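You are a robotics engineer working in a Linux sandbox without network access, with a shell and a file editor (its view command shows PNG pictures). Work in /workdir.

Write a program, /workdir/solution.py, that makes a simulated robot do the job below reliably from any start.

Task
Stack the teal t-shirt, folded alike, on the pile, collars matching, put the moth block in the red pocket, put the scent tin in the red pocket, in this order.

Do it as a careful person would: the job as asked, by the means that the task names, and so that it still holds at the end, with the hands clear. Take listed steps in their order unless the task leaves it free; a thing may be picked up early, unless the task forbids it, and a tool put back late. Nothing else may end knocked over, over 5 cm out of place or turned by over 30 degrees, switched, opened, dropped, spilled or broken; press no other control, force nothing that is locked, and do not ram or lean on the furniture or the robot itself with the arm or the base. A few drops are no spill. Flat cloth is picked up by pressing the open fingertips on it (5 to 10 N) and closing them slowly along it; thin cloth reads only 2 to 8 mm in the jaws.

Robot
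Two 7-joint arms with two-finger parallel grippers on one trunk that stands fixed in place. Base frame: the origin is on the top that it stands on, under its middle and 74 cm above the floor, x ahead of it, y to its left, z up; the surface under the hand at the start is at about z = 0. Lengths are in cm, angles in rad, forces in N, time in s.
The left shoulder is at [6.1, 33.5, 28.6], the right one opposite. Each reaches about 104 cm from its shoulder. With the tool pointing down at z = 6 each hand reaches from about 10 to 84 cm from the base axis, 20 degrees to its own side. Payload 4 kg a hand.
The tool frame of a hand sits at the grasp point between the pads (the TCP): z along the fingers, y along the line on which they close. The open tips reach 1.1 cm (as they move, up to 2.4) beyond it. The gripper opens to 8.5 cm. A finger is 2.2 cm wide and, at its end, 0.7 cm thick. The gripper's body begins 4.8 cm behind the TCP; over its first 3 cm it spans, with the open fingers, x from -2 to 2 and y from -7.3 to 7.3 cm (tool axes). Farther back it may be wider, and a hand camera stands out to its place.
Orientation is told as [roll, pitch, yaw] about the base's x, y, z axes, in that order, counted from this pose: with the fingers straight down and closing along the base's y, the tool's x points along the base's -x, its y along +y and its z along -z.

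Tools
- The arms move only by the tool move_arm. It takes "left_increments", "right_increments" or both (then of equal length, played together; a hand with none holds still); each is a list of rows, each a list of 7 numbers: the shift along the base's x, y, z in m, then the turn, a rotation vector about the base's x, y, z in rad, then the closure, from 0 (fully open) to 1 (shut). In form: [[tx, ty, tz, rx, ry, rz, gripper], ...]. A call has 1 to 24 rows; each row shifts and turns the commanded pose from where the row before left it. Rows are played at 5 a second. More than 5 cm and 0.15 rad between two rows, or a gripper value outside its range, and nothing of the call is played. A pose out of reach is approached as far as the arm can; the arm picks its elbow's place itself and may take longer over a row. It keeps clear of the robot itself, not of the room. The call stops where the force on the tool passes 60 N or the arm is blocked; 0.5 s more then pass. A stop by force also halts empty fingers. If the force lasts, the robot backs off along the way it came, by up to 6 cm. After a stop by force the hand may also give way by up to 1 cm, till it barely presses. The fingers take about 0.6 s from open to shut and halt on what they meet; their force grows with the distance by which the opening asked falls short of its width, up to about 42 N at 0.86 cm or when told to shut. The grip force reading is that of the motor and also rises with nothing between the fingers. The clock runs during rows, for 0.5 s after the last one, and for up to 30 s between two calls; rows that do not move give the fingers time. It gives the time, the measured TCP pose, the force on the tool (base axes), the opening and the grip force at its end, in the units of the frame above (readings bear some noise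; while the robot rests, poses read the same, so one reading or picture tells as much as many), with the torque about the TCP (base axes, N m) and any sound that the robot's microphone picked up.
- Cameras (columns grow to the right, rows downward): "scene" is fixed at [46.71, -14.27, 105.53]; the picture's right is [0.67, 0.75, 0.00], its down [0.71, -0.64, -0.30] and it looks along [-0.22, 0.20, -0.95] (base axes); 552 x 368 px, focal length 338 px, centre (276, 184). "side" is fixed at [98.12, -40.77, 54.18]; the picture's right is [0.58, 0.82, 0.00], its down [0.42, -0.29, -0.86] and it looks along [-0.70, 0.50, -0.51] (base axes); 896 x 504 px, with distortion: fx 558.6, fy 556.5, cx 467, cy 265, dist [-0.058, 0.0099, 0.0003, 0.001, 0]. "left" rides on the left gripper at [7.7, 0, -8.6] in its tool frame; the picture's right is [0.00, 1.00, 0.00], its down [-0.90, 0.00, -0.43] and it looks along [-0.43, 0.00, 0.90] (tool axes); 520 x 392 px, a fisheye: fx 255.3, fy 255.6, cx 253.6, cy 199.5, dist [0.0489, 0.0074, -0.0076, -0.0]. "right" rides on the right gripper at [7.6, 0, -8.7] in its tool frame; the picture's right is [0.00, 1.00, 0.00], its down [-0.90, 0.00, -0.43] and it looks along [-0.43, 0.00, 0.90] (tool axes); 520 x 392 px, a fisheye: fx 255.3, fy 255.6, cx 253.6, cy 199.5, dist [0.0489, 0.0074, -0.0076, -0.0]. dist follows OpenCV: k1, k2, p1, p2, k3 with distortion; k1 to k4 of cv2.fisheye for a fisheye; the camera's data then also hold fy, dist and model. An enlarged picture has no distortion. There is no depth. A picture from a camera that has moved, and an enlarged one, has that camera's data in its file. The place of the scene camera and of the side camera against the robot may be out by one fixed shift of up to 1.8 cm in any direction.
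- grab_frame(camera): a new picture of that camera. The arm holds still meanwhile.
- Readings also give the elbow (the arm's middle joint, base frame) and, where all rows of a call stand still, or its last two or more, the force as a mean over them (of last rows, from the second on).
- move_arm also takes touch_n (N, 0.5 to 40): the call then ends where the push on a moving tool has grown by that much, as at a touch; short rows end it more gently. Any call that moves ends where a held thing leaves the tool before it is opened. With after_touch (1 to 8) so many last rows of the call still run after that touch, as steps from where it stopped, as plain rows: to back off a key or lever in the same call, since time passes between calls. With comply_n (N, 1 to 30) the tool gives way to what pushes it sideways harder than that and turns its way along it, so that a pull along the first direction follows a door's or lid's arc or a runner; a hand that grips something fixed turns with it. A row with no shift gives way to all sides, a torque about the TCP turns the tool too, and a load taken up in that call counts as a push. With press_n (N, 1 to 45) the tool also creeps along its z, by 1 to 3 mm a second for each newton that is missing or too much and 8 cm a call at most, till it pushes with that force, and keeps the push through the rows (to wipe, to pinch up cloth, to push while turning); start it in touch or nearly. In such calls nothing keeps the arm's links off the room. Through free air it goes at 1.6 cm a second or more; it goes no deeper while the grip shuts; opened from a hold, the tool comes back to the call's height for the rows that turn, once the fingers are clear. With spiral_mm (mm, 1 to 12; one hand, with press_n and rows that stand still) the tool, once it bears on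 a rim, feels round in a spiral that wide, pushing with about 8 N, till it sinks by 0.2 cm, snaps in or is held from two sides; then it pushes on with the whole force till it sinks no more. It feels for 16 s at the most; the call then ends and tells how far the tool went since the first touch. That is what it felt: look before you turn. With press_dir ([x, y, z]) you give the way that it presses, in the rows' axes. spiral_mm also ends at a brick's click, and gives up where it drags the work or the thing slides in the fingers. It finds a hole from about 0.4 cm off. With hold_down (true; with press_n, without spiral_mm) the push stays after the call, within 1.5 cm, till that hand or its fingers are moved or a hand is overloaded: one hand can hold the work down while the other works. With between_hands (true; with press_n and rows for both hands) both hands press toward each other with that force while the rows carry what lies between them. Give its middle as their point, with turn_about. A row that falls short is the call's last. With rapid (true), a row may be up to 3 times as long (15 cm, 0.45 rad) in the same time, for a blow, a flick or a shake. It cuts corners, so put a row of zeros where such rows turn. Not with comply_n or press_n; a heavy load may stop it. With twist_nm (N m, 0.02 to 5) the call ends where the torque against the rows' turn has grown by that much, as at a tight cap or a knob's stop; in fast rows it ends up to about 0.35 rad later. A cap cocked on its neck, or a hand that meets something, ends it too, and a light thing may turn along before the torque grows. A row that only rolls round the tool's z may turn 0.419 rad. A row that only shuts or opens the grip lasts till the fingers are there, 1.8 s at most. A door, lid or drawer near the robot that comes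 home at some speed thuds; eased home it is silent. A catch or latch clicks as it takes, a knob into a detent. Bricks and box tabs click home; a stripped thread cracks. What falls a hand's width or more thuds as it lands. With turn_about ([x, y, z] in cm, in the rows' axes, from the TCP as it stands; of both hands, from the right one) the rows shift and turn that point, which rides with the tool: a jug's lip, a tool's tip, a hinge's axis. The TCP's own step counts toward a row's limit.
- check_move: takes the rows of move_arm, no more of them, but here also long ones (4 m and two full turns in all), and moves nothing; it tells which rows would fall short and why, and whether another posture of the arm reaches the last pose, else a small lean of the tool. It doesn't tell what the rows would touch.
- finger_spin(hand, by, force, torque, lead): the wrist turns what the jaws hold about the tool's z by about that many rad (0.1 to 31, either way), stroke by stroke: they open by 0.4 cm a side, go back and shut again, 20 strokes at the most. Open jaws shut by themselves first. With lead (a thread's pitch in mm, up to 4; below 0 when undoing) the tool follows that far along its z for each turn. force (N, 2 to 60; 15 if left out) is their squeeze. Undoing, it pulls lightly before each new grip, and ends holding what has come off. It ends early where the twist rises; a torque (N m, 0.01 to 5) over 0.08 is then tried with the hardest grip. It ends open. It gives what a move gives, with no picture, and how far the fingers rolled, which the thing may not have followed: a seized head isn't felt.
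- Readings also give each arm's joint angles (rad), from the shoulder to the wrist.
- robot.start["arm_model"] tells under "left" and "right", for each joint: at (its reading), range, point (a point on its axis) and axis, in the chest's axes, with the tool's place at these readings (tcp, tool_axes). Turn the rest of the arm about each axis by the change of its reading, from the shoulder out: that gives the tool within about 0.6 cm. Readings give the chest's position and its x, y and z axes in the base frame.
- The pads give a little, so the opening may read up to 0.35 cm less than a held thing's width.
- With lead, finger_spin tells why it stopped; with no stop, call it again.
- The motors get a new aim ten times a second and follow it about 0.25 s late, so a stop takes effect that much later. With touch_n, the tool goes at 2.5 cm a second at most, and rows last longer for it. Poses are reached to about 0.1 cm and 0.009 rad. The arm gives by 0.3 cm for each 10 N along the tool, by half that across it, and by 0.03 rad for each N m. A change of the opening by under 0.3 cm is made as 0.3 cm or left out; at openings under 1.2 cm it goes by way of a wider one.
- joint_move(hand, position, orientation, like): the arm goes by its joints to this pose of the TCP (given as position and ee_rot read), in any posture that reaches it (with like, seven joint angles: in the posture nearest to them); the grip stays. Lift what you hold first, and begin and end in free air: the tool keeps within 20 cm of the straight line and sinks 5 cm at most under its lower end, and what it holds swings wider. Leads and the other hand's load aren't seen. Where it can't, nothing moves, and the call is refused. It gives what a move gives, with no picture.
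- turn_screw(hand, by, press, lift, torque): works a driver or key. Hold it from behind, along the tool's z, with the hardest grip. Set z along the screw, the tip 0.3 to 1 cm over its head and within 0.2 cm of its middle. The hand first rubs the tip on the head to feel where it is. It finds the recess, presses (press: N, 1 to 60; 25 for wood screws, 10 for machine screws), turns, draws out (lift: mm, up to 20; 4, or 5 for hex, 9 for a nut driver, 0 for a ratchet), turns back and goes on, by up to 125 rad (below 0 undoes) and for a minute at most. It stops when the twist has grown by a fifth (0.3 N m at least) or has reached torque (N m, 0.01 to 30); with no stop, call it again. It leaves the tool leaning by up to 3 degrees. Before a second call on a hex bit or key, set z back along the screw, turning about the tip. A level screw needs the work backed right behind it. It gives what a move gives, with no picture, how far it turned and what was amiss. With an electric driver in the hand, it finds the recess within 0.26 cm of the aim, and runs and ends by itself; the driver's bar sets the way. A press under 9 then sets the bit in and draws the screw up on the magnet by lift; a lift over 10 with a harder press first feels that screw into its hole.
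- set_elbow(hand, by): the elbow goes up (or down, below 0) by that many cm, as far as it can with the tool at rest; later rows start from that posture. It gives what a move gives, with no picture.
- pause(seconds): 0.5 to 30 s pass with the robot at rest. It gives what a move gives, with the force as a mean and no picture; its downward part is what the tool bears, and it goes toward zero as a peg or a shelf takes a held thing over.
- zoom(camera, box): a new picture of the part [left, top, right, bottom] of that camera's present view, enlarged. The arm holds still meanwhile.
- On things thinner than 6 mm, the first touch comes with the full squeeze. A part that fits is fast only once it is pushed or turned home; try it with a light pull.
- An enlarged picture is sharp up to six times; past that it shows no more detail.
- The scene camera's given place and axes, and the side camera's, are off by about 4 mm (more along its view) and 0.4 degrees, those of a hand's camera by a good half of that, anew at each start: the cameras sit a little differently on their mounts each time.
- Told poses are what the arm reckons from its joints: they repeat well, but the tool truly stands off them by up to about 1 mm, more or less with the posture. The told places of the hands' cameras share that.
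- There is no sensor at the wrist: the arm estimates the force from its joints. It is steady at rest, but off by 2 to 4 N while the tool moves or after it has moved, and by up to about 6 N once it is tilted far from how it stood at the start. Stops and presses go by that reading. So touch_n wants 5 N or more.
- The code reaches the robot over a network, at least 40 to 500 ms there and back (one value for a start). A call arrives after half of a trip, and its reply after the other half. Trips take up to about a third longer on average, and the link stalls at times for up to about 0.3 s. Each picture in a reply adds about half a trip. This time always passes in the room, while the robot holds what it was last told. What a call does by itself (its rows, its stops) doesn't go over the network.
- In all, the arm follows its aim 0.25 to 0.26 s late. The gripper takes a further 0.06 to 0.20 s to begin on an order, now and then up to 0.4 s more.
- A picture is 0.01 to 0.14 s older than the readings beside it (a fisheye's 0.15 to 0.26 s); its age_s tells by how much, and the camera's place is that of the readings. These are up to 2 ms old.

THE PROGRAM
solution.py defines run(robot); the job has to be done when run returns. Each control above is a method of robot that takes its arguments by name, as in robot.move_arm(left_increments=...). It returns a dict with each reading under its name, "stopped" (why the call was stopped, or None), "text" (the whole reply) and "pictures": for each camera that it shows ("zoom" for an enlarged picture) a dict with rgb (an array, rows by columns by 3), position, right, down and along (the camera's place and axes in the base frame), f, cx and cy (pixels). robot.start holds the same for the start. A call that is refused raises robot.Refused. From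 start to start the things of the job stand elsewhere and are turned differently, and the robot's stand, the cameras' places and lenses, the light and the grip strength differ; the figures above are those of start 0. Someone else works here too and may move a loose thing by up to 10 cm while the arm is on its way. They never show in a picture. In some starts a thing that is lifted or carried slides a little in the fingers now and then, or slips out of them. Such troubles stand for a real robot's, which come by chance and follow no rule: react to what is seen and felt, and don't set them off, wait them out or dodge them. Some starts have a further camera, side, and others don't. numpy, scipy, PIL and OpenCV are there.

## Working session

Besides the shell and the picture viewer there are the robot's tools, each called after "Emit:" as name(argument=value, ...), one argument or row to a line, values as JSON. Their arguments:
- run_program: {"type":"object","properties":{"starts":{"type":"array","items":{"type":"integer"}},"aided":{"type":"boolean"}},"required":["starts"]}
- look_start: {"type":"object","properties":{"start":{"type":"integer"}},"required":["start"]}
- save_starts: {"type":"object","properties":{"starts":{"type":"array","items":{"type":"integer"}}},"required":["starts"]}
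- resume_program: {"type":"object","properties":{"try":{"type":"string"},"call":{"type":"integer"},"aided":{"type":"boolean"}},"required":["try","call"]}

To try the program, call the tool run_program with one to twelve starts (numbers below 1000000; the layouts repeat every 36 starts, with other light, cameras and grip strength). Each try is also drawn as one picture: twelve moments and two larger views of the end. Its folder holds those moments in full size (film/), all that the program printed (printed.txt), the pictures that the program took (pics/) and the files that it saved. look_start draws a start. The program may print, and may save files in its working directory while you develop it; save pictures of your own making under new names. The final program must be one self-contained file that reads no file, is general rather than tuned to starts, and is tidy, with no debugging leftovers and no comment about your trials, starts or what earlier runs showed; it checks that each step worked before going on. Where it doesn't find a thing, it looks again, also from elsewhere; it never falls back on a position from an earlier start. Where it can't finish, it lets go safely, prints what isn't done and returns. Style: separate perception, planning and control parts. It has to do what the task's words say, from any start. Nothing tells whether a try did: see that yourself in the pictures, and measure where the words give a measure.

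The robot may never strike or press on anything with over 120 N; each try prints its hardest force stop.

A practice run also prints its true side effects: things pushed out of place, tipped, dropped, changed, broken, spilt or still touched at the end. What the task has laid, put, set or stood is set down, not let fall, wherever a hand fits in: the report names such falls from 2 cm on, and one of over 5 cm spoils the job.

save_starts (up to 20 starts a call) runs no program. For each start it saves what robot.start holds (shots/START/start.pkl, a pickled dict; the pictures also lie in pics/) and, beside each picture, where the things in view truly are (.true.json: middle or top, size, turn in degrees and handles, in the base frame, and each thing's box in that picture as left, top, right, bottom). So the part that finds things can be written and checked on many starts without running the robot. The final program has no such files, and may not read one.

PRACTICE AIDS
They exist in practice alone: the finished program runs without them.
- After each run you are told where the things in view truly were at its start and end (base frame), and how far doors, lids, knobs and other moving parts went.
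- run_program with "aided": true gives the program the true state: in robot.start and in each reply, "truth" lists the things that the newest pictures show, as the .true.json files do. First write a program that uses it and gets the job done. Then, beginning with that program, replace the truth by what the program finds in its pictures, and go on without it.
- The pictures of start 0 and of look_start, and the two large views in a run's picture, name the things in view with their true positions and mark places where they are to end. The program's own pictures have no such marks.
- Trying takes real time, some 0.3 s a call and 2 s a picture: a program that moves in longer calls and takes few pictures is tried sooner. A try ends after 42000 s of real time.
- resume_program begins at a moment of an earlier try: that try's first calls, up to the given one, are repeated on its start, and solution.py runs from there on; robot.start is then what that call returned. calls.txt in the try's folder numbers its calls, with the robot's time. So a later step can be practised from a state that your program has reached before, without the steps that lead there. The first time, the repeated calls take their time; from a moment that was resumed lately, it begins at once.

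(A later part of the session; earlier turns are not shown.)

```bash
cd /workdir; ls; wc -l src/*.py; cat dev/v8.py; ls dev tmp | head -120
```

```text
dev
montage.py
pics
runs
shots
solution.py
src
start0
tmp
   93 src/0_head.py
  294 src/1_perception.py
  423 src/2_planning.py
  139 src/3_control.py
  391 src/4_job.py
 1340 total
VARIANTS = {
 0: dict(),
 1: dict(sleeve_turn=(0.6, 0.6), fold_bite=2.8),
 3: dict(sleeve_turn=(0, 0.6), arc=0.6, fold_sweep=0.0),
 9: dict(fold_bite=2.8, fold_inset=1.2, fold_sweep=2.5, fold_z=2.3),
 16: dict(sleeve_turn=(0, 0.6), dip=0.0),
 11: dict(sleeve_turn=(0.6, 0.6), arc=0.6, fold_inset=2.6, bite=2.2, inset=0.4),
 18: dict(end=(1.1, 3.0), sleeve_sweep=(5.0, 4.5), fold_bite=1.4, arc=0.75),
 13: dict(end=(1.6, 3.0), fold_sweep=0.0, fold_z=1.4, bite=2.8),
 5: dict(method='direct', goal=-0.4, cup=0.4, bite=2.7, inset=0.9, brush=True, hem_slack=0.0),
 7: dict(method='direct', goal=-0.4, cup=0.4, bite=2.7, inset=0.9, hem_slack=0.0, sleeve_turn=(0.6, 0.6)),
 10: dict(method='direct', goal=-0.4, cup=0.3, bite=2.7, inset=0.9, brush=True, hem_slack=0.0, sleeve_turn=(0, 0.6)),
 17: dict(method='direct', goal=-0.4, cup=0.3, bite=3.0, inset=1.1, brush=True, hem_slack=0.0),
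}
dev:
build.py
cam.py
data.py
dry3.py
e2.py
e3.py
ed.py
folds.py
hems.py
kin.py
lib.py
mock.py
mock2.py
mockall.sh
pinchview.py
rep.py
runpics.py
sheet.py
t_items.py
t_per.py
t_pocket.py
tail.py
v5.py
v6.py
v7.py
v8.py

tmp:
dry0.txt
dry8.txt
dry9.txt
dry_start0
dry_start1
dry_start10
dry_start11
dry_start12
dry_start13
dry_start14
dry_start15
dry_start16
dry_start17
dry_start18
dry_start19
dry_start2
dry_start3
dry_start4
dry_start5
dry_start6
dry_start7
dry_start8
dry_start9
e10.py
e11.py
e6.py
e7.py
e8.py
e9.py
folds0.png
folds1.png
m.png
m1.png
m2.png
m3.png
mock_0.txt
mock_1.txt
mock_10.txt
mock_11.txt
mock_12.txt
mock_13.txt
mock_14.txt
mock_15.txt
mock_16.txt
mock_17.txt
mock_18.txt
mock_19.txt
mock_2.txt
mock_3.txt
mock_4.txt
mock_5.txt
mock_6.txt
mock_7.txt
mock_8.txt
mock_9.txt
per.py
site.py
src_005
src_006
src_007
t.py
```

```bash
cd /workdir; cat src/0_head.py src/1_perception.py
```

```text
"""Fold the teal t-shirt onto the pile, then put the moth block and the scent tin in the red pocket.

The shirt is shaken out by its cuffs, laid face down by its hem, folded in at both sides, and
then lowered by its shoulders onto the pile so that it doubles over with the collar on top.
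Lengths are in cm and angles in rad, in the robot's base frame.
"""
from dataclasses import dataclass, field, replace

import cv2
import numpy as np
from scipy.optimize import least_squares
from scipy.spatial.transform import Rotation

HANDS = ('left', 'right')
SIDE = {'left': 1, 'right': -1}
OTHER = {'left': 'right', 'right': 'left'}
SHOULDER = {'left': np.array([6.0, 33.5, 28.6]), 'right': np.array([6.0, -33.5, 28.6])}
UPPER_ARM, FOREARM, WRIST_TO_TIP, TCP_TO_TIP = 42.1, 31.4, 33.35, 2.4
ARM_RADIUS, FULL_GAP = 4.6, 8.5

SHIRT_LENGTH, CUFF_SPAN = 43.5, 40.3
PILE_TOP = 4.8
POCKET_SIZE, POCKET_RIM, POCKET_FLOOR = (26.8, 6.8), 3.6, 0.6
TRAY_SIZE = (28.3, 32.0)
DISH_SIZE, DISH_FLOOR = (19.0, 8.5), 0.4


class Trouble(Exception):
    """A step did not go as planned."""


def unit(direction):
    return np.stack([np.cos(direction), np.sin(direction)], -1)


def angle(vector):
    return np.arctan2(vector[..., 1], vector[..., 0])


def wrap(turn, period=2 * np.pi):
    return (turn + period / 2) % period - period / 2


def perp(vector):
    return np.stack([-vector[..., 1], vector[..., 0]], -1)


def norm(vector):
    return np.linalg.norm(vector, axis=-1)


@dataclass
class Frame:
    """A place on the table with a direction: `along` it, and `across` to its left."""
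    origin: np.ndarray
    yaw: float
    length: float = 0.0
    width: float = 0.0

    @property
    def along(self):
        return unit(self.yaw)

    @property
    def across(self):
        return perp(self.along)

    def at(self, along, across=0.0):
        return self.origin + along * self.along + across * self.across

    def local(self, points):
        offset = points - self.origin
        return np.stack([offset @ self.along, offset @ self.across], -1)

    def distance(self, points):
        """How far points lie outside the rectangle centred on the origin (negative inside)."""
        over = np.abs(self.local(points)) - [self.length / 2, self.width / 2]
        return norm(np.maximum(over, 0)) + np.minimum(over.max(-1), 0)


@dataclass(frozen=True)
class Item:
    name: str
    colour: str
    length: float
    width: float
    height: float
    is_round: bool
    label_width: float


BLOCK = Item('moth block', 'brick', 5.0, 3.0, 2.2, False, 0.0)
TIN = Item('scent tin', 'purple', 3.6, 3.6, 2.4, True, 1.0)


# ----------------------------------------------------------------------------- perception

MAP_CORNER, MAP_SIZE, MAP_SCALE = np.array([-5.0, -85.0]), (95, 165), 5

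COLOURS = {
    'teal': lambda r, g, b: (g - r > 0.2 * (g + r) + 0.015) & (b < 1.45 * g),
    'yellow': lambda r, g, b: (g > 0.82 * r) & (g < 1.15 * r) & (b < 0.68 * g) & (g > 0.45),
    'orange': lambda r, g, b: (g > 0.52 * r) & (g < 0.72 * r) & (b < 0.48 * r) & (r > 0.55),
    'red': lambda r, g, b: (g < 0.56 * r) & (np.abs(g - b) < 0.15 * r) & (r > 0.2),
    'brick': lambda r, g, b: (b * r > g * (g + 0.12 * r)) & (g > 0.42 * r) & (g < 0.84 * r) & (b < g) & (r > 0.2),
    'purple': lambda r, g, b: (b > 1.25 * g) & (r > 1.08 * g) & (b > 0.85 * r) & (b > 0.2),
    'table': lambda r, g, b: (r < 1.2 * b) & (r > 0.6 * b) & (np.abs(2 * g - r - b) < 0.2 * g) & (g > 0.45),
    'dark': lambda r, g, b: (np.maximum(g, b) < 0.36) & (np.abs(g - r) < 0.05),
}


def cell_points(cells):
    return MAP_CORNER + np.asarray(cells, float) / MAP_SCALE


def point_cells(points):
    cells = np.rint((points - MAP_CORNER) * MAP_SCALE).astype(int)
    return tuple(np.clip(cells, 0, np.array(MAP_SIZE) * MAP_SCALE - 1).T)


def morph(mask, operation, size):
    disc = cv2.getStructuringElement(cv2.MORPH_ELLIPSE, (int(size * MAP_SCALE) | 1,) * 2)
    return cv2.morphologyEx(mask.astype(np.uint8), operation, disc) > 0


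def outlines(mask, least_area):
    """The outlines of a map's patches as points on the table, largest first."""
    found = cv2.findContours(mask.astype(np.uint8), cv2.RETR_EXTERNAL, cv2.CHAIN_APPROX_NONE)[0]
    found = sorted(found, key=cv2.contourArea, reverse=True)
    return [cell_points(c[:, 0, ::-1]) for c in found if cv2.contourArea(c) > least_area * MAP_SCALE ** 2]


def area(outline):
    return cv2.contourArea(outline.astype(np.float32))


def bounding_frame(outline, near_yaw=None):
    """The smallest rectangle round an outline, pointing along its length or nearest to `near_yaw`."""
    centre, (first, second), degrees = cv2.minAreaRect(outline.astype(np.float32))
    yaw = np.radians(degrees)
    if near_yaw is None:
        yaw = wrap(yaw if first > second else yaw + np.pi / 2, np.pi)
    else:
        yaw = near_yaw + wrap(yaw - near_yaw, np.pi / 2)
    return Frame(np.array(centre), yaw, np.ptp(outline @ unit(yaw)), np.ptp(outline @ perp(unit(yaw))))


class View:
    """A picture of a hand's fisheye camera, with its colours balanced so that the table is white."""

    def __init__(self, picture):
        self.origin = np.array(picture['position'], float)
        self.axes = np.array([picture[key] for key in ('right', 'down', 'along')], float)
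        self.focal = np.array([picture['f'], picture['fy']])
        self.centre = np.array([picture['cx'], picture['cy']]) - 0.5
        self.lens = np.array([1.0, *picture['dist']])[::-1]
        rgb = np.asarray(picture['rgb'], np.float32)
        samples = rgb.reshape(-1, 3)[::7]
        high = samples.max(1)
        pale = samples[(samples.min(1) > 0.68 * high) & (high > 110)]
        white = np.median(pale, 0) if len(pale) > 200 else np.full(3, 200, np.float32)
        self.rgb = cv2.GaussianBlur(rgb / white, (3, 3), 0.6)
        self.maps = {}

    def pixels(self, points):
        local = (points - self.origin) @ self.axes.T
        radius = norm(local[..., :2]) + 1e-9
        off_axis = np.arctan2(radius, local[..., 2])
        bent = np.where(off_axis < 1.12, off_axis * np.polyval(self.lens, off_axis ** 2), 100.0)
        return self.centre + self.focal * local[..., :2] * (bent / radius)[..., None]

    def onto(self, points, z):
        """Where points in space seem to lie on the level plane at height z."""
        rays = points - self.origin
        return self.origin[:2] + rays[..., :2] * ((z - self.origin[2]) / rays[..., 2:])

    def map(self, z):
        """The picture redrawn as seen from straight above, true for things at height z."""
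        if z not in self.maps:
            cells = np.moveaxis(np.indices(np.array(MAP_SIZE) * MAP_SCALE), 0, -1)
            points = np.dstack([cell_points(cells), np.full(cells.shape[:2], z)])
            where = self.pixels(points).astype(np.float32)
            self.maps[z] = cv2.remap(self.rgb, where[..., 0], where[..., 1], cv2.INTER_LINEAR)
        return self.maps[z]

    def mask(self, colour, z):
        return COLOURS[colour](*np.moveaxis(self.map(z), -1, 0))

    def hidden(self, z):
        """What lies outside the picture or behind a gripper."""
        return morph(morph(self.mask('dark', z), cv2.MORPH_OPEN, 1.5), cv2.MORPH_DILATE, 1.0)

    def sees_whole(self, outline, z):
        return self.hidden(z)[point_cells(outline)].sum() < 5


def find_table_edge(view, axis):
    """Where the table ends ahead (axis 0) or to the left (axis 1), as far as this view shows."""
    top = morph(view.mask('table', 0.0) | view.mask('teal', 0.0), cv2.MORPH_CLOSE, 1.5)
    outline = outlines(morph(top, cv2.MORPH_OPEN, 3.0), 100)[0]
    sideways = outline[:, 1 - axis] - view.origin[1 - axis]
    bands = [outline[np.abs(sideways - offset) < 1, axis] for offset in range(-16, 17, 4)]
    return float(np.median([band.max() for band in bands if len(band)]))


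def find_pile(view):
    """The top shirt of the pile, pointing from its collar, at the robot's end, to its fold."""
    z = PILE_TOP - 0.6
    red, _, blue = np.moveaxis(view.map(z), -1, 0)
    orange = view.mask('orange', z)
    core = morph(orange, cv2.MORPH_OPEN, 6.0)
    if not core.any():
        return None
    paleness = blue / (red + 1e-6)
    for limit in np.percentile(paleness[core], (40, 15, 3)) + 0.06:
        mask = morph(orange & (paleness < limit), cv2.MORPH_CLOSE, 0.6)
        body = morph(morph(mask, cv2.MORPH_OPEN, 5.0), cv2.MORPH_DILATE, 2.5)
        for outline in outlines(morph(mask & body, cv2.MORPH_OPEN, 1.0), 200):
            pile = bounding_frame(outline)
            if 19 < pile.length < 25 and 15 < pile.width < 21 and area(outline) > 0.8 * pile.length * pile.width:
                return pile
    return None


def find_pocket(view):
    red = view.mask('red', POCKET_RIM)
    for outline in outlines(morph(red, cv2.MORPH_CLOSE, 7.0), 80):
        pocket = bounding_frame(outline)
        if abs(pocket.length - POCKET_SIZE[0]) < 3.5 and abs(pocket.width - POCKET_SIZE[1]) < 2.5:
            return pocket
    return None


def find_pocket_by_end(view, near_yaw):
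    """The pocket, from a view that shows no more than its far part."""
    for outline in outlines(morph(view.mask('red', POCKET_RIM), cv2.MORPH_CLOSE, 7.0), 60):
        part = bounding_frame(outline, near_yaw)
        end = part.at(part.length / 2)
        if abs(part.width - POCKET_SIZE[1]) < 2 and not view.hidden(POCKET_RIM)[point_cells(end + part.along)]:
            return Frame(end - POCKET_SIZE[0] / 2 * part.along, part.yaw, *POCKET_SIZE)
    return None


def solid_points(item, place, floor):
    """Points whose hull is the item, standing at `place` on a surface at height `floor`."""
    if item.is_round:
        ring = place.origin + item.width / 2 * unit(np.linspace(0, 2 * np.pi, 24, endpoint=False))
    else:
        ring = np.array([place.at(a * item.length / 2, b * item.width / 2) for a in (-1, 1) for b in (-1, 1)])
    return np.vstack([np.c_[ring, np.full(len(ring), z)] for z in (floor, floor + item.height)])


def find_item(view, item, floor, allowed):
    """The item's place, found by fitting its solid shape to patches of its colour where `allowed`."""
    z = floor + item.height / 2
    directions = unit(np.linspace(0, 2 * np.pi, 24, endpoint=False))
    mask = morph(morph(view.mask(item.colour, z), cv2.MORPH_OPEN, 0.6), cv2.MORPH_CLOSE, item.label_width)
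    mask &= morph(morph(mask, cv2.MORPH_OPEN, 1.8), cv2.MORPH_DILATE, 1.0)
    best, least_error = None, 0.45
    for outline in outlines(mask, 0.5 * item.length * item.width):
        rough = bounding_frame(outline)
        if rough.length > 2.5 * item.length or not allowed(rough.origin) or not view.sees_whole(outline, z):
            continue
        extents = (outline @ directions.T).max(0)

        def misfit(guess):
            shape = view.onto(solid_points(item, Frame(guess[:2], guess[2]), floor), z)
            return (shape @ directions.T).max(0) + guess[3] - extents

        for turn in (0.0, np.pi / 2):
            fit = least_squares(misfit, [*rough.origin, rough.yaw + turn, 0.0],
                                bounds=([-np.inf] * 3 + [-0.4], [np.inf] * 3 + [0.3]))
            error = np.sqrt(np.mean(fit.fun ** 2))
            if error < least_error:
                best, least_error = Frame(fit.x[:2], fit.x[2], item.length, item.width), error
    return best


def shirt_mask(view, z):
    return morph(view.mask('teal', z), cv2.MORPH_OPEN, 0.5)


def find_shirt(view, z):
    """The teal shirt's outline, with its yellow print counted in."""
    teal = shirt_mask(view, z)
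    printed = morph(view.mask('yellow', z), cv2.MORPH_OPEN, 1.0) & morph(teal, cv2.MORPH_DILATE, 6.0)
    found = outlines(teal | (morph(teal | printed, cv2.MORPH_CLOSE, 1.5) & morph(printed, cv2.MORPH_DILATE, 2.0)), 80)
    return found[0] if found else None


def print_area(view, outline, z):
    """How much of the print on the shirt's front shows, in square cm."""
    inside = np.zeros(view.map(z).shape[:2], np.uint8)
    cv2.fillPoly(inside, [np.stack(point_cells(outline)[::-1], -1).astype(np.int32)], 1)
    return (view.mask('yellow', z) & (inside > 0)).sum() / MAP_SCALE ** 2


def find_corners(outline, favoured):
    """Two corners of the cloth that lie far apart and towards the `favoured` side, the right one first."""
    spans = norm(outline[:, None] - outline[None])
    bonus = 0.7 * outline @ favoured
    pair = np.unravel_index((spans + bonus + bonus[:, None]).argmax(), spans.shape)
    corners = [Frame(outline[index], angle(outline[spans[index] < 3.0].mean(0) - outline[index])) for index in pair]
    return sorted(corners, key=lambda corner: corner.origin.sum())


def fit_edge(points):
    """Offset, slope and scatter of a nearly level run of points (position, height)."""
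    slope, offset = np.polyfit(points[:, 0], points[:, 1], 1)
    misses = np.abs(points[:, 1] - offset - slope * points[:, 0])
    kept = points[misses <= np.percentile(misses, 80)]
    slope, offset = np.polyfit(kept[:, 0], kept[:, 1], 1)
    return offset, slope, misses.std()


def side_edges(outline, frame, first, last):
    """The left and right edges of the outline between two stations along a frame."""
    local = frame.local(outline)
    stations = np.arange(first, last, 0.5)
    cuts = [(station, local[np.abs(local[:, 0] - station) < 0.3, 1]) for station in stations]
    cuts = [(station, cut.max(), cut.min()) for station, cut in cuts if len(cut)]
    return np.array(cuts).reshape(-1, 3)


def find_hem(outline, near_yaw, depth):
    """The straight end of a lying shirt whose sides run straight for `depth`, pointing to its collar."""
    hem = Frame(outline.mean(0), near_yaw)
    for _ in range(3):
        local = hem.local(outline)
        edges = side_edges(outline, hem, local[:, 0].min() + 4, local[:, 0].min() + depth)
        if len(edges) < 10:
            return None
        offset, slope, _ = fit_edge(np.c_[edges[:, 0], edges[:, 1:].mean(1)])
        hem = Frame(hem.at(0, offset), hem.yaw + np.arctan(slope), width=np.median(edges[:, 1] - edges[:, 2]))
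    local = hem.local(outline)
    end = local[(local[:, 0] < local[:, 0].min() + 5) & (np.abs(local[:, 1]) < hem.width / 2 - 2.5)]
    if len(end) < 20 or np.ptp(end[:, 1]) < hem.width - 7:
        return None
    offset, slope, scatter = fit_edge(end[:, ::-1])
    if abs(slope) > 0.25 or scatter > 0.7:
        return None
    return Frame(hem.at(offset), hem.yaw, local[:, 0].max() - offset, hem.width)


def find_packet(outline, near_yaw):
    """The doubled shirt, pointing from its collar's tips to its fold."""
    fold = find_hem(outline, near_yaw + np.pi, 17)
    return fold and replace(fold, origin=fold.at(fold.length), yaw=fold.yaw - np.pi)


def extreme_point(outline, direction):
    return outline[np.argmax(outline @ unit(direction))]


def corner_of(outline, frame, end, side):
    """The corner at the frame's back (end -1) or front (end 1), on its left (side 1) or right."""
    return extreme_point(outline, frame.yaw + side * (np.pi / 2 - end * 0.65))


def find_fault(view, pile):
    """What is wrong with the way that the shirt lies on the pile, if anything."""
    z = PILE_TOP + 1.4
    outline = find_shirt(view, z)
    if outline is None:
        return 'it is not on the pile'
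    local = pile.local(outline) + [0.3, 0]
    half = np.array([pile.length + 1.5, pile.width + 1.2]) / 2
    overhang = np.array([-local.min(0), local.max(0)]) - half
    if np.abs(overhang).max() > 2.4 or np.abs(overhang.sum(0)).max() > 2.4:
        return 'its edges do not match those of the pile'
    edges = np.abs(side_edges(outline, pile, -7, 9)[:, 1:])
    box = bounding_frame(outline)
    if (edges.max(0) - np.median(edges, 0)).max() > 1.5 or area(outline) < 0.8 * box.length * box.width:
        return 'it is not square'
    if print_area(view, outline, z) < 10:
        return 'its front is not on top'
    return None


def still_there(view, outline, point, z):
    """Whether the cloth round a point still lies as its outline says."""
    offsets = np.stack(np.meshgrid(*[np.arange(-3, 3.1, 0.5)] * 2), -1).reshape(-1, 2)
    probes = point + offsets[norm(offsets) <= 3]
    depth = np.array([cv2.pointPolygonTest(outline.astype(np.float32), tuple(p.tolist()), True) for p in probes])
    cells = point_cells(probes)
    telling = (np.abs(depth) > 0.9) & ~view.hidden(z)[cells]
    return not telling.any() or np.mean((shirt_mask(view, z)[cells] != (depth > 0))[telling]) < 0.2
```

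```bash
cd /workdir; cat src/2_planning.py
```

```text
# ------------------------------------------------------------------------------- planning

LEANS = np.array(sorted(np.arange(-1.0, 1.4, 0.02), key=abs))
UPRIGHT = np.zeros(2)
SHIRT_SHAPE = ((-4.5, 15), (0, 16), (21, 16), (23, 20.5), (31, 22), (36, 18), (SHIRT_LENGTH, 6))
SLEEVE_STATION = 28.0
MAST = Frame(np.array([2.0, 0.0]), 0.0, 4.2, 4.2)
SLANT = 0.6
TUNE = dict(method='table', bite=2.5, tilt=0.4, spread=2.2, goal=0.2, sleeve_turn=(0, 0), sleeve_sweep=(5.0, 3.0),
            corner_sweep=(3.0, 1.5), end=(1.1, 2.4), hem_slack=0.4, cup=0.0, press=7.0, inset=0.7, brush=False,
            fold_bite=2.0, fold_inset=1.8, fold_sweep=1.5, fold_z=1.9, arc=0.9, dip=1.2, pats=True)


@dataclass
class Pose:
    """A hand: where its shut fingertips are, the heading of its camera side, the lean of its
    fingers (a level vector as long as the angle, pointing where the tips do) and its opening."""
    xy: np.ndarray
    z: float
    heading: float
    lean: np.ndarray = field(default_factory=lambda: UPRIGHT)
    gap: float = 0.0

    def but(self, **changes):
        return replace(self, **changes)

    def moved(self, shift=0.0, rise=0.0, **changes):
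        return replace(self, xy=self.xy + shift, z=self.z + rise, **changes)

    def towards(self, other, share):
        return Pose(**{key: value + (getattr(other, key) - value) * share for key, value in vars(self).items()})

    @property
    def rotation(self):
        return leaning(self.lean) * Rotation.from_euler('z', self.heading + np.pi)

    @property
    def tcp(self):
        return np.r_[self.xy, self.z] + TCP_TO_TIP * self.rotation.apply([0, 0, 1])


@dataclass
class Pinch:
    """An open hand on the cloth, and its slide while it shuts, which keeps one finger in place."""
    pose: Pose
    slide: np.ndarray


@dataclass
class Table:
    far: float
    left: float
    obstacles: list

    def room(self, points):
        """How far points are from obstacles; cloth may lie somewhat nearer to the table's edges."""
        edges = [self.far + 2 - points[..., 0], self.left + 2 - points[..., 1]]
        return np.min(edges + [obstacle.distance(points) for obstacle in self.obstacles], 0)


def leaning(lean):
    return Rotation.from_rotvec([lean[1], -lean[0], 0])


def bearing(hand, xy):
    return angle(xy - SHOULDER[hand][:2])


def within_reach(hand, xy, z, lean):
    """Whether the arm, with its elbow up, reaches these fingertip places with room to spare."""
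    tilt = norm(lean)
    level = np.sinc(tilt / np.pi)[..., None] * lean
    out = xy - WRIST_TO_TIP * level - SHOULDER[hand][:2]
    up = z + WRIST_TO_TIP * np.cos(tilt) - SHOULDER[hand][2]
    radius = norm(out) + 1e-6
    span = np.hypot(radius, up)
    bend = np.arccos(np.clip((span ** 2 + FOREARM ** 2 - UPPER_ARM ** 2) / (2 * span * FOREARM), -1, 1))
    pitch = np.arctan2(up, radius) - bend
    wrist = np.cos(pitch) * (out * level).sum(-1) / radius - np.sin(pitch) * np.cos(tilt)
    return (span > 25.5) & (span < 71.5) & (radius > 14) & (wrist > np.cos(1.9))


def least_lean(hand, xy, z, axis, base=UPRIGHT):
    """The smallest lean along `axis`, on top of `base`, that brings a place within reach."""
    fits = within_reach(hand, xy[..., None, :], z, base + LEANS[:, None] * axis[..., None, :])
    return np.where(fits.any(-1), LEANS[fits.argmax(-1)], np.inf)


def reaching(hand, pose, axis=None):
    """The pose with as much more lean as the arm needs: along `axis` if that serves, else outward."""
    for way in ([] if axis is None else [axis]) + [unit(bearing(hand, pose.xy))]:
        amount = least_lean(hand, pose.xy, pose.z, way, pose.lean)
        if np.isfinite(amount):
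            return pose.but(lean=pose.lean + amount * way)
    raise Trouble(f'the {hand} hand cannot reach {np.round(pose.xy)}')


def look_pose(hand, xy, z):
    return reaching(hand, Pose(np.asarray(xy, float) - [5, 0], z, 0.0, np.array([0.12, 0]), FULL_GAP))


def plan_pinch(hand, anchor, inward, gap, near_heading):
    """A pinch with one finger on `anchor` and the other closing on it in the direction `inward`.

    The hand leans only about its closing line, so that both fingertips bear on the table."""
    heading = near_heading + wrap(inward + np.pi / 2 - near_heading, np.pi)
    heading = bearing(hand, anchor) + wrap(heading - bearing(hand, anchor))
    pose = Pose(anchor - unit(inward) * gap / 2, 0.5, heading, gap=gap)
    return Pinch(reaching(hand, pose, unit(heading)), unit(inward) * (gap / 2 - 0.25))


def plan_corner_pinches(right, left):
    """Pinches just inside two corners of a heap, closing along the line between them where the arms allow."""
    line = angle(left.origin - right.origin)
    pinches = {}
    for hand, corner, depth in (('right', right, 1.8), ('left', left, 2.2)):
        point = corner.at(depth)
        heading = line - np.pi / 2 if within_reach(hand, point, 0.5, UPRIGHT) else bearing(hand, point)
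        pinches[hand] = plan_plain_pinch(hand, point, heading, corner.along)
    return pinches


def plan_plain_pinch(hand, point, heading, inward):
    pose = reaching(hand, Pose(point - 0.3 * inward, 0.5, heading, gap=4.0), unit(heading))
    return Pinch(pose, 0.6 * inward)


def plan_single_pinch(outline, table):
    """One hand and its pinch near the cloth's edge, as clear of other things as can be."""
    offsets = outline - outline.mean(0)
    inward = -offsets / norm(offsets)[:, None]
    points = outline + 2.5 * inward
    best = np.argmax(np.minimum(table.room(points), 6) + 0.1 * norm(offsets))
    hand = 'left' if points[best, 1] > 0 else 'right'
    return {hand: plan_plain_pinch(hand, points[best], bearing(hand, points[best]), inward[best])}


def plan_hem_pinches(outline, hem):
    is_far = abs(wrap(hem.yaw)) > 1.8
    facing = wrap(hem.yaw + np.pi * is_far)
    pinches = {}
    for hand in HANDS:
        side = SIDE[OTHER[hand] if is_far else hand]
        anchor = corner_of(outline, hem, -1, side) + 2.2 * hem.along - 1.6 * side * hem.across
        pinches[hand] = plan_pinch(hand, anchor, hem.yaw, 3.2, facing - np.copysign(np.pi / 2, facing))
    return pinches


def plan_side_pinches(outline, shirt, side):
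    """The right hand takes the hem's corner on this side of the shirt, the left hand the sleeve."""
    inward = shirt.yaw - side * np.pi / 2
    corner = corner_of(outline, shirt, -1, side) + 2.2 * shirt.along + 2.2 * unit(inward)
    sleeve = side_edges(outline, shirt, SLEEVE_STATION - 1, SLEEVE_STATION + 1.1)[:, 1 if side > 0 else 2]
    reach = np.abs(sleeve).mean()
    return {'right': plan_pinch('right', corner, inward, 3.4, shirt.yaw),
            'left': plan_pinch('left', shirt.at(SLEEVE_STATION, side * (reach - 2.6)), inward, 3.8, shirt.yaw)}


def plan_shoulder_pinches(outline, strip):
    pinches = {}
    for hand, side in SIDE.items():
        outward = strip.yaw + side * SLANT
        corner = corner_of(outline, strip, 1, side)
        anchor = corner - TUNE['bite'] * unit(outward) - TUNE['inset'] * side * strip.across
        pinches[hand] = plan_pinch(hand, anchor, outward + np.pi, TUNE['bite'] + 1.5, outward + side * np.pi / 2)
    return pinches


def plan_fold_pinches(outline, packet):
    pinches = {}
    for hand, side in SIDE.items():
        anchor = corner_of(outline, packet, 1, side) - TUNE['fold_bite'] * packet.along - TUNE['fold_inset'] * side * packet.across
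        pinches[hand] = plan_pinch(hand, anchor, packet.yaw + np.pi, TUNE['fold_bite'] + 2.0, packet.yaw + side * np.pi / 2)
    return pinches


def abreast(held, middle, facing, span, z, turn):
    """Both hands side by side, facing one way, each turned by `turn` from its pose in `held`."""
    return {hand: reaching(hand, Pose(middle + side * span / 2 * perp(unit(facing)), z, held[hand].heading + turn))
            for hand, side in SIDE.items()}


def stance(held):
    """The middle of two hands, the way that they face, and their span."""
    line = held['left'].xy - held['right'].xy
    return (held['left'].xy + held['right'].xy) / 2, angle(perp(-line)), norm(line)


def choose_lane(table):
    """The right end of a clear lane across the table."""
    x = min(table.far - 25, 46.0)
    y = next((y for y in range(-12, 20) if table.room(np.array([[x - 13, y + 8], [x + 4, y + 8]])).min() > 5), 0)
    return np.array([x, y], float)


def plan_hoist(held, place, span, z):
    """Lift the shirt and hold it over a place, across the lane, with the left hand farther out."""
    middle, facing, width = stance(held)
    turn = -np.pi / 2 - facing
    return [{hand: reaching(hand, pose.but(z=10.0)) for hand, pose in held.items()},
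            abreast(held, (middle + place) / 2, facing + 0.3 * turn, (width + span) / 2, z - 2, 0.3 * turn),
            abreast(held, place, -np.pi / 2, span, z, turn)]


def plan_drag(held, way):
    """Draw the hanging shirt along the lane, leftward (way 1) or rightward, while letting it down."""
    middle, facing, span = stance(held)
    stops = [abreast(held, middle + [0, 4 * way], facing, span, held['left'].z - 7, 0),
             abreast(held, middle + [0, 33 * way], facing, min(span - 1, 38), 3, 0)]
    stops[-1]['right'] = reaching('right', stops[-1]['right'].but(lean=np.array([0, 0.35 * max(way, 0)])))
    return stops


def plan_trail(hand, held, lane):
    """Lift the shirt clear with one hand and trail it out along the lane, towards that hand's side."""
    first, last = [lane + [-6, 6], lane + [-6, 44]][::SIDE[hand]]
    stops = ((held.xy, 54), (first, 54), (0.9 * first + 0.1 * last, 43), (last, 2))
    return [{hand: reaching(hand, Pose(xy, z, bearing(hand, xy)))} for xy, z in stops]


def arm_line(hand, xy, z, lean):
    """Points along the arm, from its shoulder to the hand, with the elbow up."""
    tilt = norm(lean)
    tip = np.c_[xy, np.full(len(xy), z)]
    wrist = tip + WRIST_TO_TIP * np.c_[-np.sinc(tilt / np.pi)[:, None] * lean, np.cos(tilt)]
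    span = norm(wrist - SHOULDER[hand])[:, None]
    out = (wrist - SHOULDER[hand]) / span
    up = np.array([0, 0, 1]) - out[:, 2:] * out
    part = (span ** 2 + UPPER_ARM ** 2 - FOREARM ** 2) / (2 * span)
    elbow = SHOULDER[hand] + part * out + np.sqrt(np.maximum(UPPER_ARM ** 2 - part ** 2, 0)) * up / norm(up)[:, None]
    joints = [np.broadcast_to(SHOULDER[hand], tip.shape), elbow, wrist, (wrist + tip) / 2]
    return np.stack([a + (b - a) * share for a, b in zip(joints, joints[1:]) for share in np.linspace(0, 1, 7)], 1)


def strain(grips):
    """How awkward it is for both hands to be at their places at once, each leaning along its axis."""
    cost, lines = 0.0, {}
    for hand, (xy, axis) in grips.items():
        lean = np.clip(least_lean(hand, xy, 0.5, axis), -1.5, 1.5)
        cost += lean ** 2 + 0.5 * np.maximum(15.5 - norm(xy - SHOULDER[OTHER[hand]][:2]), 0) ** 2
        lines[hand] = arm_line(hand, xy, 3.0, lean[:, None] * axis)
    between = norm(lines['left'][:, :, None] - lines['right'][:, None]).min((1, 2)) - 2 * ARM_RADIUS
    mast = np.min([MAST.distance(line[..., :2]).min(1) for line in lines.values()], 0) - ARM_RADIUS
    return cost + 0.02 * np.maximum(5 - np.minimum(between, mast), 0) ** 2


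def choose_folding_site(table):
    """Where the hem's middle is to lie, and the shirt's direction: in the clear and in easy reach."""
    grid = np.meshgrid(np.arange(16, 38.0), np.arange(-8, 28.0), np.arange(0, 0.75, 0.1))
    x, y, yaw = (values.ravel() for values in grid)
    sites = Frame(np.c_[x, y], yaw)
    room = np.min([table.room(sites.at(a, share * np.interp(a, *zip(*SHIRT_SHAPE))))
                   for a in np.linspace(SHIRT_SHAPE[0][0], SHIRT_LENGTH, 13) for share in np.linspace(-1, 1, 7)], 0)
    clear = room > min(3.0, room.max() - 1.0)
    sites, room = Frame(sites.origin[clear], yaw[clear]), room[clear]
    cost = np.maximum(3.5 - room, 0) ** 2 - 0.002 * np.minimum(room, 6)
    cost += 0.1 * (sites.yaw - 0.3) ** 2 + 1e-4 * (sites.origin[:, 1] - 2) ** 2
    hem = {hand: sites.at(-1, side * 14.5) for hand, side in SIDE.items()}
    cost += 0.3 * strain({hand: (xy, unit(bearing(hand, xy))) for hand, xy in hem.items()})
    for side in SIDE.values():
        cost += strain({'right': (sites.at(2, side * 15), sites.along),
                        'left': (sites.at(SLEEVE_STATION, side * 19.5), sites.along)})
    cost += strain({hand: (sites.at(40.5, side * 8.5), perp(unit(sites.yaw + side * SLANT)))
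                    for hand, side in SIDE.items()})
    best = cost.argmin()
    return Frame(sites.origin[best], sites.yaw[best])


def plan_lay_flat(held, hem, site):
    """Lift the shirt by its hem, turn it to the site and draw it back, so that it trails out flat."""
    middle, facing, span = stance(held)
    turn = wrap(site.yaw - facing)
    above = (middle + 12 * hem.along) * 0.6 + site.at(46) * 0.4
    lift = [abreast(held, middle + 8 * hem.along, facing, span, 18, 0),
            abreast(held, above, facing + turn / 2, span + 0.5, 44, turn / 2),
            abreast(held, site.at(48), site.yaw, span + 1, 45, turn)]
    lay = [abreast(held, site.at(station), site.yaw, span + stretch, z, turn)
           for station, z, stretch in ((44, 38, 1), (26, 20, 1), (6, 3, 0.5), (2, 0.7, 0))]
    return lift, lay


def plan_side_fold(held, shirt, side, half_width):
    """Arcs that turn one side of the shirt over, so that its fold lies `half_width` from the middle."""
    slack = {'right': TUNE['hem_slack'], 'left': 2.0}
    stops = []
    for phase in np.linspace(0, np.pi, 7)[1:]:
        stops.append({})
        for hand, pose in held.items():
            radius = side * shirt.local(pose.xy)[1] - half_width - slack[hand] / 2
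            shift = -side * shirt.across * radius * (1 - np.cos(phase))
            rise = max(0.8 * radius, 2.5) * np.sin(phase) + TUNE['end'][side > 0] * phase / np.pi
            turn = TUNE['sleeve_turn'][side > 0] * (hand == 'left') * (1 - np.cos(phase)) / 2
            stops[-1][hand] = reaching(hand, pose.moved(shift, rise + 0.6 * turn, lean=pose.lean + turn * side * shirt.across))
    return stops


def sweeping(hand, pose, way, sweep):
    """A release in which the hand opens towards the cloth's free edge and strokes the pinched tuck flat."""
    return [reaching(hand, pose.moved(way * shift, rise, gap=5.0))
            for shift, rise in ((2.3, 0), (2.3 + sweep, 0.3), (3.0 + sweep, 7))]


def drawing(hand, pose, way):
    """A release in which the fingers open a little and are drawn off the cloth's edge."""
    return [pose.moved(way * shift, rise, gap=2.2) for shift, rise in ((0.5, 0.3), (4.5, 1.0), (6, 7))]


def by_shoulders(held, middle, facing, z, bend):
    """Both hands at the shoulders of the folded strip, turned so that the cloth leaves them untwisted.

    `bend` goes from -1 (the strip lies behind them) by 0 (it hangs) to 1 (it lies ahead)."""
    span = stance(held)[2] + 0.6 + (TUNE['spread'] - 0.6) * max(bend, 0)
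    poses = {}
    for hand, side in SIDE.items():
        xy = middle + side * span / 2 * perp(unit(facing))
        heading = facing + side * (np.pi / 2 - bend * SLANT + TUNE['cup'] * (1 - abs(bend)))
        hanging = SLANT * unit(facing - side * np.pi / 2)
        ahead = min(facing - 0.95, bearing(hand, xy)) if hand == 'left' else facing + 0.95
        lying = TUNE['tilt'] * unit(ahead) if bend > 0 else held[hand].lean
        poses[hand] = reaching(hand, Pose(xy, z, heading, hanging + abs(bend) * (lying - hanging)))
    return poses


def plan_doubling(held, strip, size):
    """Carry the shoulders over to the hem's end, so that the strip doubles into a packet of that size."""
    start, across = strip.local(stance(held)[0])
    fold = strip.length - size - 0.9
    end = fold - size + strip.length - start - 1.25
    top = TUNE['arc'] * (start - fold)
    skew = wrap(stance(held)[1] - strip.yaw)
    stops = ((start - 2, 6, -0.7), (start - 9, 0.7 * top, -0.3), (fold + 1, top, 0), (fold - 7, 0.75 * top, 0.3),
             (end + 2.5, 5.0, 0.8), (end, 1.4, 1))
    return [by_shoulders(held, strip.at(station, across), strip.yaw - bend * skew, z, bend) for station, z, bend in stops]


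def by_fold(held, packet, frame, station, z):
    """Both hands where they hold the packet's fold, with that fold at a station of another frame."""
    grip = packet.local(stance(held)[0])[0]
    poses = {}
    for hand, pose in held.items():
        along, across = packet.local(pose.xy)
        xy = frame.at(station + along - grip, across + 0.3 * SIDE[hand])
        poses[hand] = reaching(hand, Pose(xy, z, pose.heading + frame.yaw - packet.yaw))
    return poses


def plan_transfer(held, packet, pile):
    """Lift the packet by its fold to over the pile's collar end; then trail it out towards the far edge."""
    hang = packet.local(stance(held)[0])[0]
    collar = -packet.length / 2 - 0.3
    onto = replace(pile, origin=pile.at(collar, 0.2))
    lift = [by_fold(held, packet, packet, hang - back, z) for back, z in ((1.5, 5), (7, 13), (12, hang + PILE_TOP + 3))]
    lay = [by_fold(held, packet, onto, station, PILE_TOP + z)
           for station, z in ((-3.5, hang + 2.5), (-1, hang - TUNE['dip']), (4.5, hang - 4), (hang - 6, 6.5),
                              (hang - 2.5, 3.2), (hang, TUNE['fold_z']))]
    return lift + lay[:1], lay


def plan_strip_lift(held, strip):
    middle, facing, _ = stance(held)
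    hang = strip.local(middle)[0]
    return [by_shoulders(held, middle - back * unit(facing), facing, z, bend)
            for back, z, bend in ((2, 6, -0.7), (11, 20, -0.1), (20, hang + PILE_TOP + 3.5, 0))]


def plan_stacking(held, strip, pile):
    """Set the strip's hem on the pile's collar end, pay it out to the far edge and bring the collar back."""
    above_grip = strip.length - strip.local(stance(held)[0])[0]
    hang = strip.length - above_grip + 1.2
    size = pile.length + 2.2
    fold = pile.length / 2 - 0.25
    hem = fold - (strip.length - size - 1)
    over_hem, grip = hem + 3.7, fold - size + above_grip
    turning = hang - (fold - hem) + 1.5
    stops = ((over_hem, hang + 2.3, 0), (over_hem + 0.5, hang - 0.2, 0), (over_hem + 6, hang - 4.2, 0),
             (fold + 1, turning, 0), (fold - 7, turning - 4.5, 0.3), (grip + 2.5, 5.0, 0.8), (grip, 1.4, 1))
    if TUNE['brush']:
        stops = ((hem - 5, hang + 2.3, 0), (hem - 3, hang - 1.2, 0), (hem + 5, hang - 3.2, 0), (hem + 11, hang - 7.5, 0)) + stops[3:]
    return [by_shoulders(held, pile.at(station, 0.7 - 0.5 * bend), pile.yaw, PILE_TOP + z, bend)
            for station, z, bend in stops]


def plan_pats(pile):
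    """Straight down and up again with the open fingertips, all over the stacked shirt."""
    poses = []
    for side in SIDE.values():
        for station in (8.5, 4.5, 0.5, -3.5, -8.0)[::side]:
            down = Pose(pile.at(station, side * 4.2), PILE_TOP + 0.7, pile.yaw, gap=5.0)
            up = reaching('right', down.moved(rise=4.8), pile.along)
            poses += [up, up, down.but(lean=up.lean), down.but(lean=up.lean), up, up]
    return poses


def choose_stations(pocket, taken):
    """Places along the pocket, those first that are well clear of what already lies in it."""
    return sorted((3.0, -6.0, 7.5), key=lambda at: -min([6.0] + [norm(pocket.at(at) - xy) for xy in taken]))


def plan_grasp(item, place, floor):
    """The right hand round an item, closing along its length and leaning as little as it can."""
    outward = bearing('right', place.origin)
    headings = outward + (np.array([0, 0.3, -0.3, 0.6, -0.6]) if item.is_round
                          else wrap(place.yaw + np.array([1, -1]) * np.pi / 2 - outward))
    leans = least_lean('right', np.tile(place.origin, (len(headings), 1)), 1.0, unit(headings))
    best = np.argmin(np.abs(leans) + 0.05 * np.abs(headings - outward))
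    if not np.isfinite(leans[best]):
        raise Trouble(f'the {item.name} is out of reach')
    z = floor + 0.3 + 1.1 * abs(np.sin(leans[best]))
    return Pose(place.origin, z, headings[best], leans[best] * unit(headings[best]), item.length + 2.0)


def plan_delivery(held, floor, pocket, pile, station):
    """The way from a grasp to just over the pocket, entering by its near end, and the pose to let go in."""
    away = pocket.across * -np.sign(pocket.local(pile.origin)[1])
    lean = held.lean @ unit(held.heading)
    heading = angle(away if lean < 0.05 else -away)
    down = Pose(pocket.at(station), held.z - floor + POCKET_FLOOR, heading, lean * unit(heading), held.gap)
    low, high = held.but(z=held.z + 2.5), down.moved(rise=POCKET_RIM + 1.0)
    gate = high.but(xy=pocket.at(-pocket.length / 2 - 6))
    way = [low.towards(gate, share).but(z=high.z) for share in np.linspace(0.25, 1, 4)]
    return [reaching('right', pose) for pose in [low, *way, high]], down
```

```bash
cd /workdir; cat src/3_control.py
```

```text
# -------------------------------------------------------------------------------- control

class Arms:
    """Moves the two hands through poses and reads what they feel and see."""

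    def __init__(self, robot):
        self.robot = robot
        self.reading = robot.start
        self.gap = {hand: self.width(hand) for hand in HANDS}
        self.pinched = {}

    def width(self, hand):
        return self.reading[f'{hand}_grip_width']

    def pose(self, hand):
        rotation = Rotation.from_euler('xyz', self.reading[f'{hand}_ee_rot'])
        fingers = rotation.apply([0, 0, -1])
        lean = fingers[:2] / np.sinc(np.arccos(np.clip(-fingers[2], -1, 1)) / np.pi)
        tip = np.array(self.reading[f'{hand}_position']) + TCP_TO_TIP * fingers
        heading = angle((leaning(lean).inv() * rotation).apply([-1, 0, 0]))
        by_wrist = bearing(hand, tip[:2]) - SIDE[hand] * self.reading[f'{hand}_joint angles'][6]
        return Pose(tip[:2], tip[2], by_wrist + wrap(heading - by_wrist), lean, self.gap[hand])

    def poses(self):
        return {hand: self.pose(hand) for hand in HANDS}

    def look(self, hand):
        return View(self.robot.grab_frame(camera=hand)['pictures'][hand])

    def swing(self, hand, pose):
        """Takes an empty hand through free air to a pose, with its elbow up."""
        out = bearing(hand, pose.xy - WRIST_TO_TIP * pose.lean)
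        posture = [-SIDE[hand] * out, 0.4, 0, 1.6, 0, 0.9, -SIDE[hand] * (pose.heading - out)]
        try:
            self.reading = self.robot.joint_move(hand=hand, position=pose.tcp.tolist(),
                                                 orientation=pose.rotation.as_euler('xyz').tolist(),
                                                 like=[float(joint) for joint in posture])
        except self.robot.Refused:
            self.follow({hand: pose})

    @staticmethod
    def rows_between(start, goal, step, count):
        """Equally many rows for each hand, at least `count` and none longer than `step`."""
        while True:
            rows = {}
            for hand in start:
                path = [start[hand].towards(goal[hand], share) for share in np.linspace(0, 1, count + 1)]
                rows[hand] = np.array([[*(b.tcp - a.tcp) / 100, *(b.rotation * a.rotation.inv()).as_rotvec(),
                                        np.clip(1 - b.gap / FULL_GAP, 0, 1)] for a, b in zip(path, path[1:])])
            every = np.vstack(list(rows.values()))
            turning = max(abs(goal[hand].heading - start[hand].heading) for hand in start) / count
            excess = max(norm(every[:, :3]).max() * 100 / step, norm(every[:, 3:6]).max() / 0.148, turning)
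            if excess <= 1:
                return rows
            count = max(count + 1, int(count * excess))

    def follow(self, *stops, step=4.9, counts=(), **options):
        """Moves one or both hands through stops; `counts` are the least rows for the first legs."""
        now = {hand: self.pose(hand) for hand in stops[0]}
        rows = {hand: [] for hand in now}
        for index, stop in enumerate(stops):
            leg = self.rows_between(now, stop, step, counts[index] if index < len(counts) else 1)
            for hand in rows:
                rows[hand] += leg[hand].tolist()
            now = stop
        for first in range(0, len(next(iter(rows.values()))), 24):
            self.reading = self.robot.move_arm(
                **{f'{hand}_increments': rows[hand][first:first + 24] for hand in rows}, **options)
            self.gap.update({hand: pose.gap for hand, pose in now.items()})
            if self.reading['stopped']:
                if 'touch_n' not in options:
                    raise Trouble(f'a move was stopped: {self.reading["stopped"]}')
                return

    def miss(self, goals):
        """How far the hands are from where they should be."""
        return max(norm(self.pose(hand).tcp - goal.tcp) for hand, goal in goals.items())

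    def rise(self, z):
        low = {hand: reaching(hand, pose.but(z=z)) for hand, pose in self.poses().items() if pose.z < z - 1}
        if low:
            self.follow(low)

    def holds_cloth(self, hand):
        return self.gap[hand] == 0 and self.width(hand) > 0.08

    def pinch(self, pinches, surface):
        """Lowers the open fingertips onto the cloth and shuts them along it under a light push."""
        empty = pinches
        for attempt in range(3):
            down = {hand: pinch.pose.moved(0.3 * attempt * pinch.slide).but(
                z=surface + 0.7 + 1.1 * np.sin(norm(pinch.pose.lean))) for hand, pinch in empty.items()}
            if attempt:
                self.follow({hand: self.pose(hand).moved(rise=3.0) for hand in down},
                            {hand: pose.moved(rise=3.0) for hand, pose in down.items()})
            self.follow(down)
            if self.miss(down) > 1.2:
                raise Trouble('the hands did not get to the cloth')
            now = {hand: self.pose(hand) for hand in empty}
            shut = {hand: now[hand].moved(pinch.slide, gap=0.0) for hand, pinch in empty.items()}
            self.follow(now, shut, counts=(4, 5), press_n=TUNE['press'])
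            self.pinched = {hand: self.pose(hand) for hand in pinches}
            empty = {hand: pinch for hand, pinch in pinches.items() if not self.holds_cloth(hand)}
            if not empty:
                return self.pinched
        raise Trouble('the fingers caught no cloth')

    def carry(self, stops, **options):
        self.follow(*stops, **options)
        for hand in stops[0]:
            if not self.holds_cloth(hand):
                raise Trouble(f'the {hand} hand has lost the cloth')

    def stretch(self, limit):
        """Draws the hands apart in small steps till the cloth between them is taut."""
        pulls = []
        while len(pulls) < 2 or pulls[-1] < min(pulls) + 1.5 or pulls[-1] < 2.0:
            _, facing, span = stance(self.poses())
            if span > limit:
                return
            leftward = perp(unit(facing))
            self.carry([{hand: reaching(hand, pose.moved(0.4 * SIDE[hand] * leftward))
                         for hand, pose in self.poses().items()}])
            pulls.append(np.mean([-SIDE[hand] * (self.reading[f'{hand}_ft_force'][:2] @ leftward) for hand in HANDS]))

    def release(self, paths):
        self.follow(*(dict(zip(paths, poses)) for poses in zip(*paths.values())), counts=(3, 2))

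    def let_go(self):
        """Lowers whatever the hands still hold, opens them and lifts them clear."""
        for hand in HANDS:
            pose = self.pose(hand)
            if pose.gap < self.width(hand) - 0.08 and pose.z > 2.5:
                self.follow({hand: reaching(hand, pose.but(z=1.0))}, touch_n=10)
        self.follow({hand: pose.but(gap=min(max(self.width(hand) + 1.5, 5.0), FULL_GAP))
                     for hand, pose in self.poses().items()}, counts=(3,))
        self.rise(16)
```

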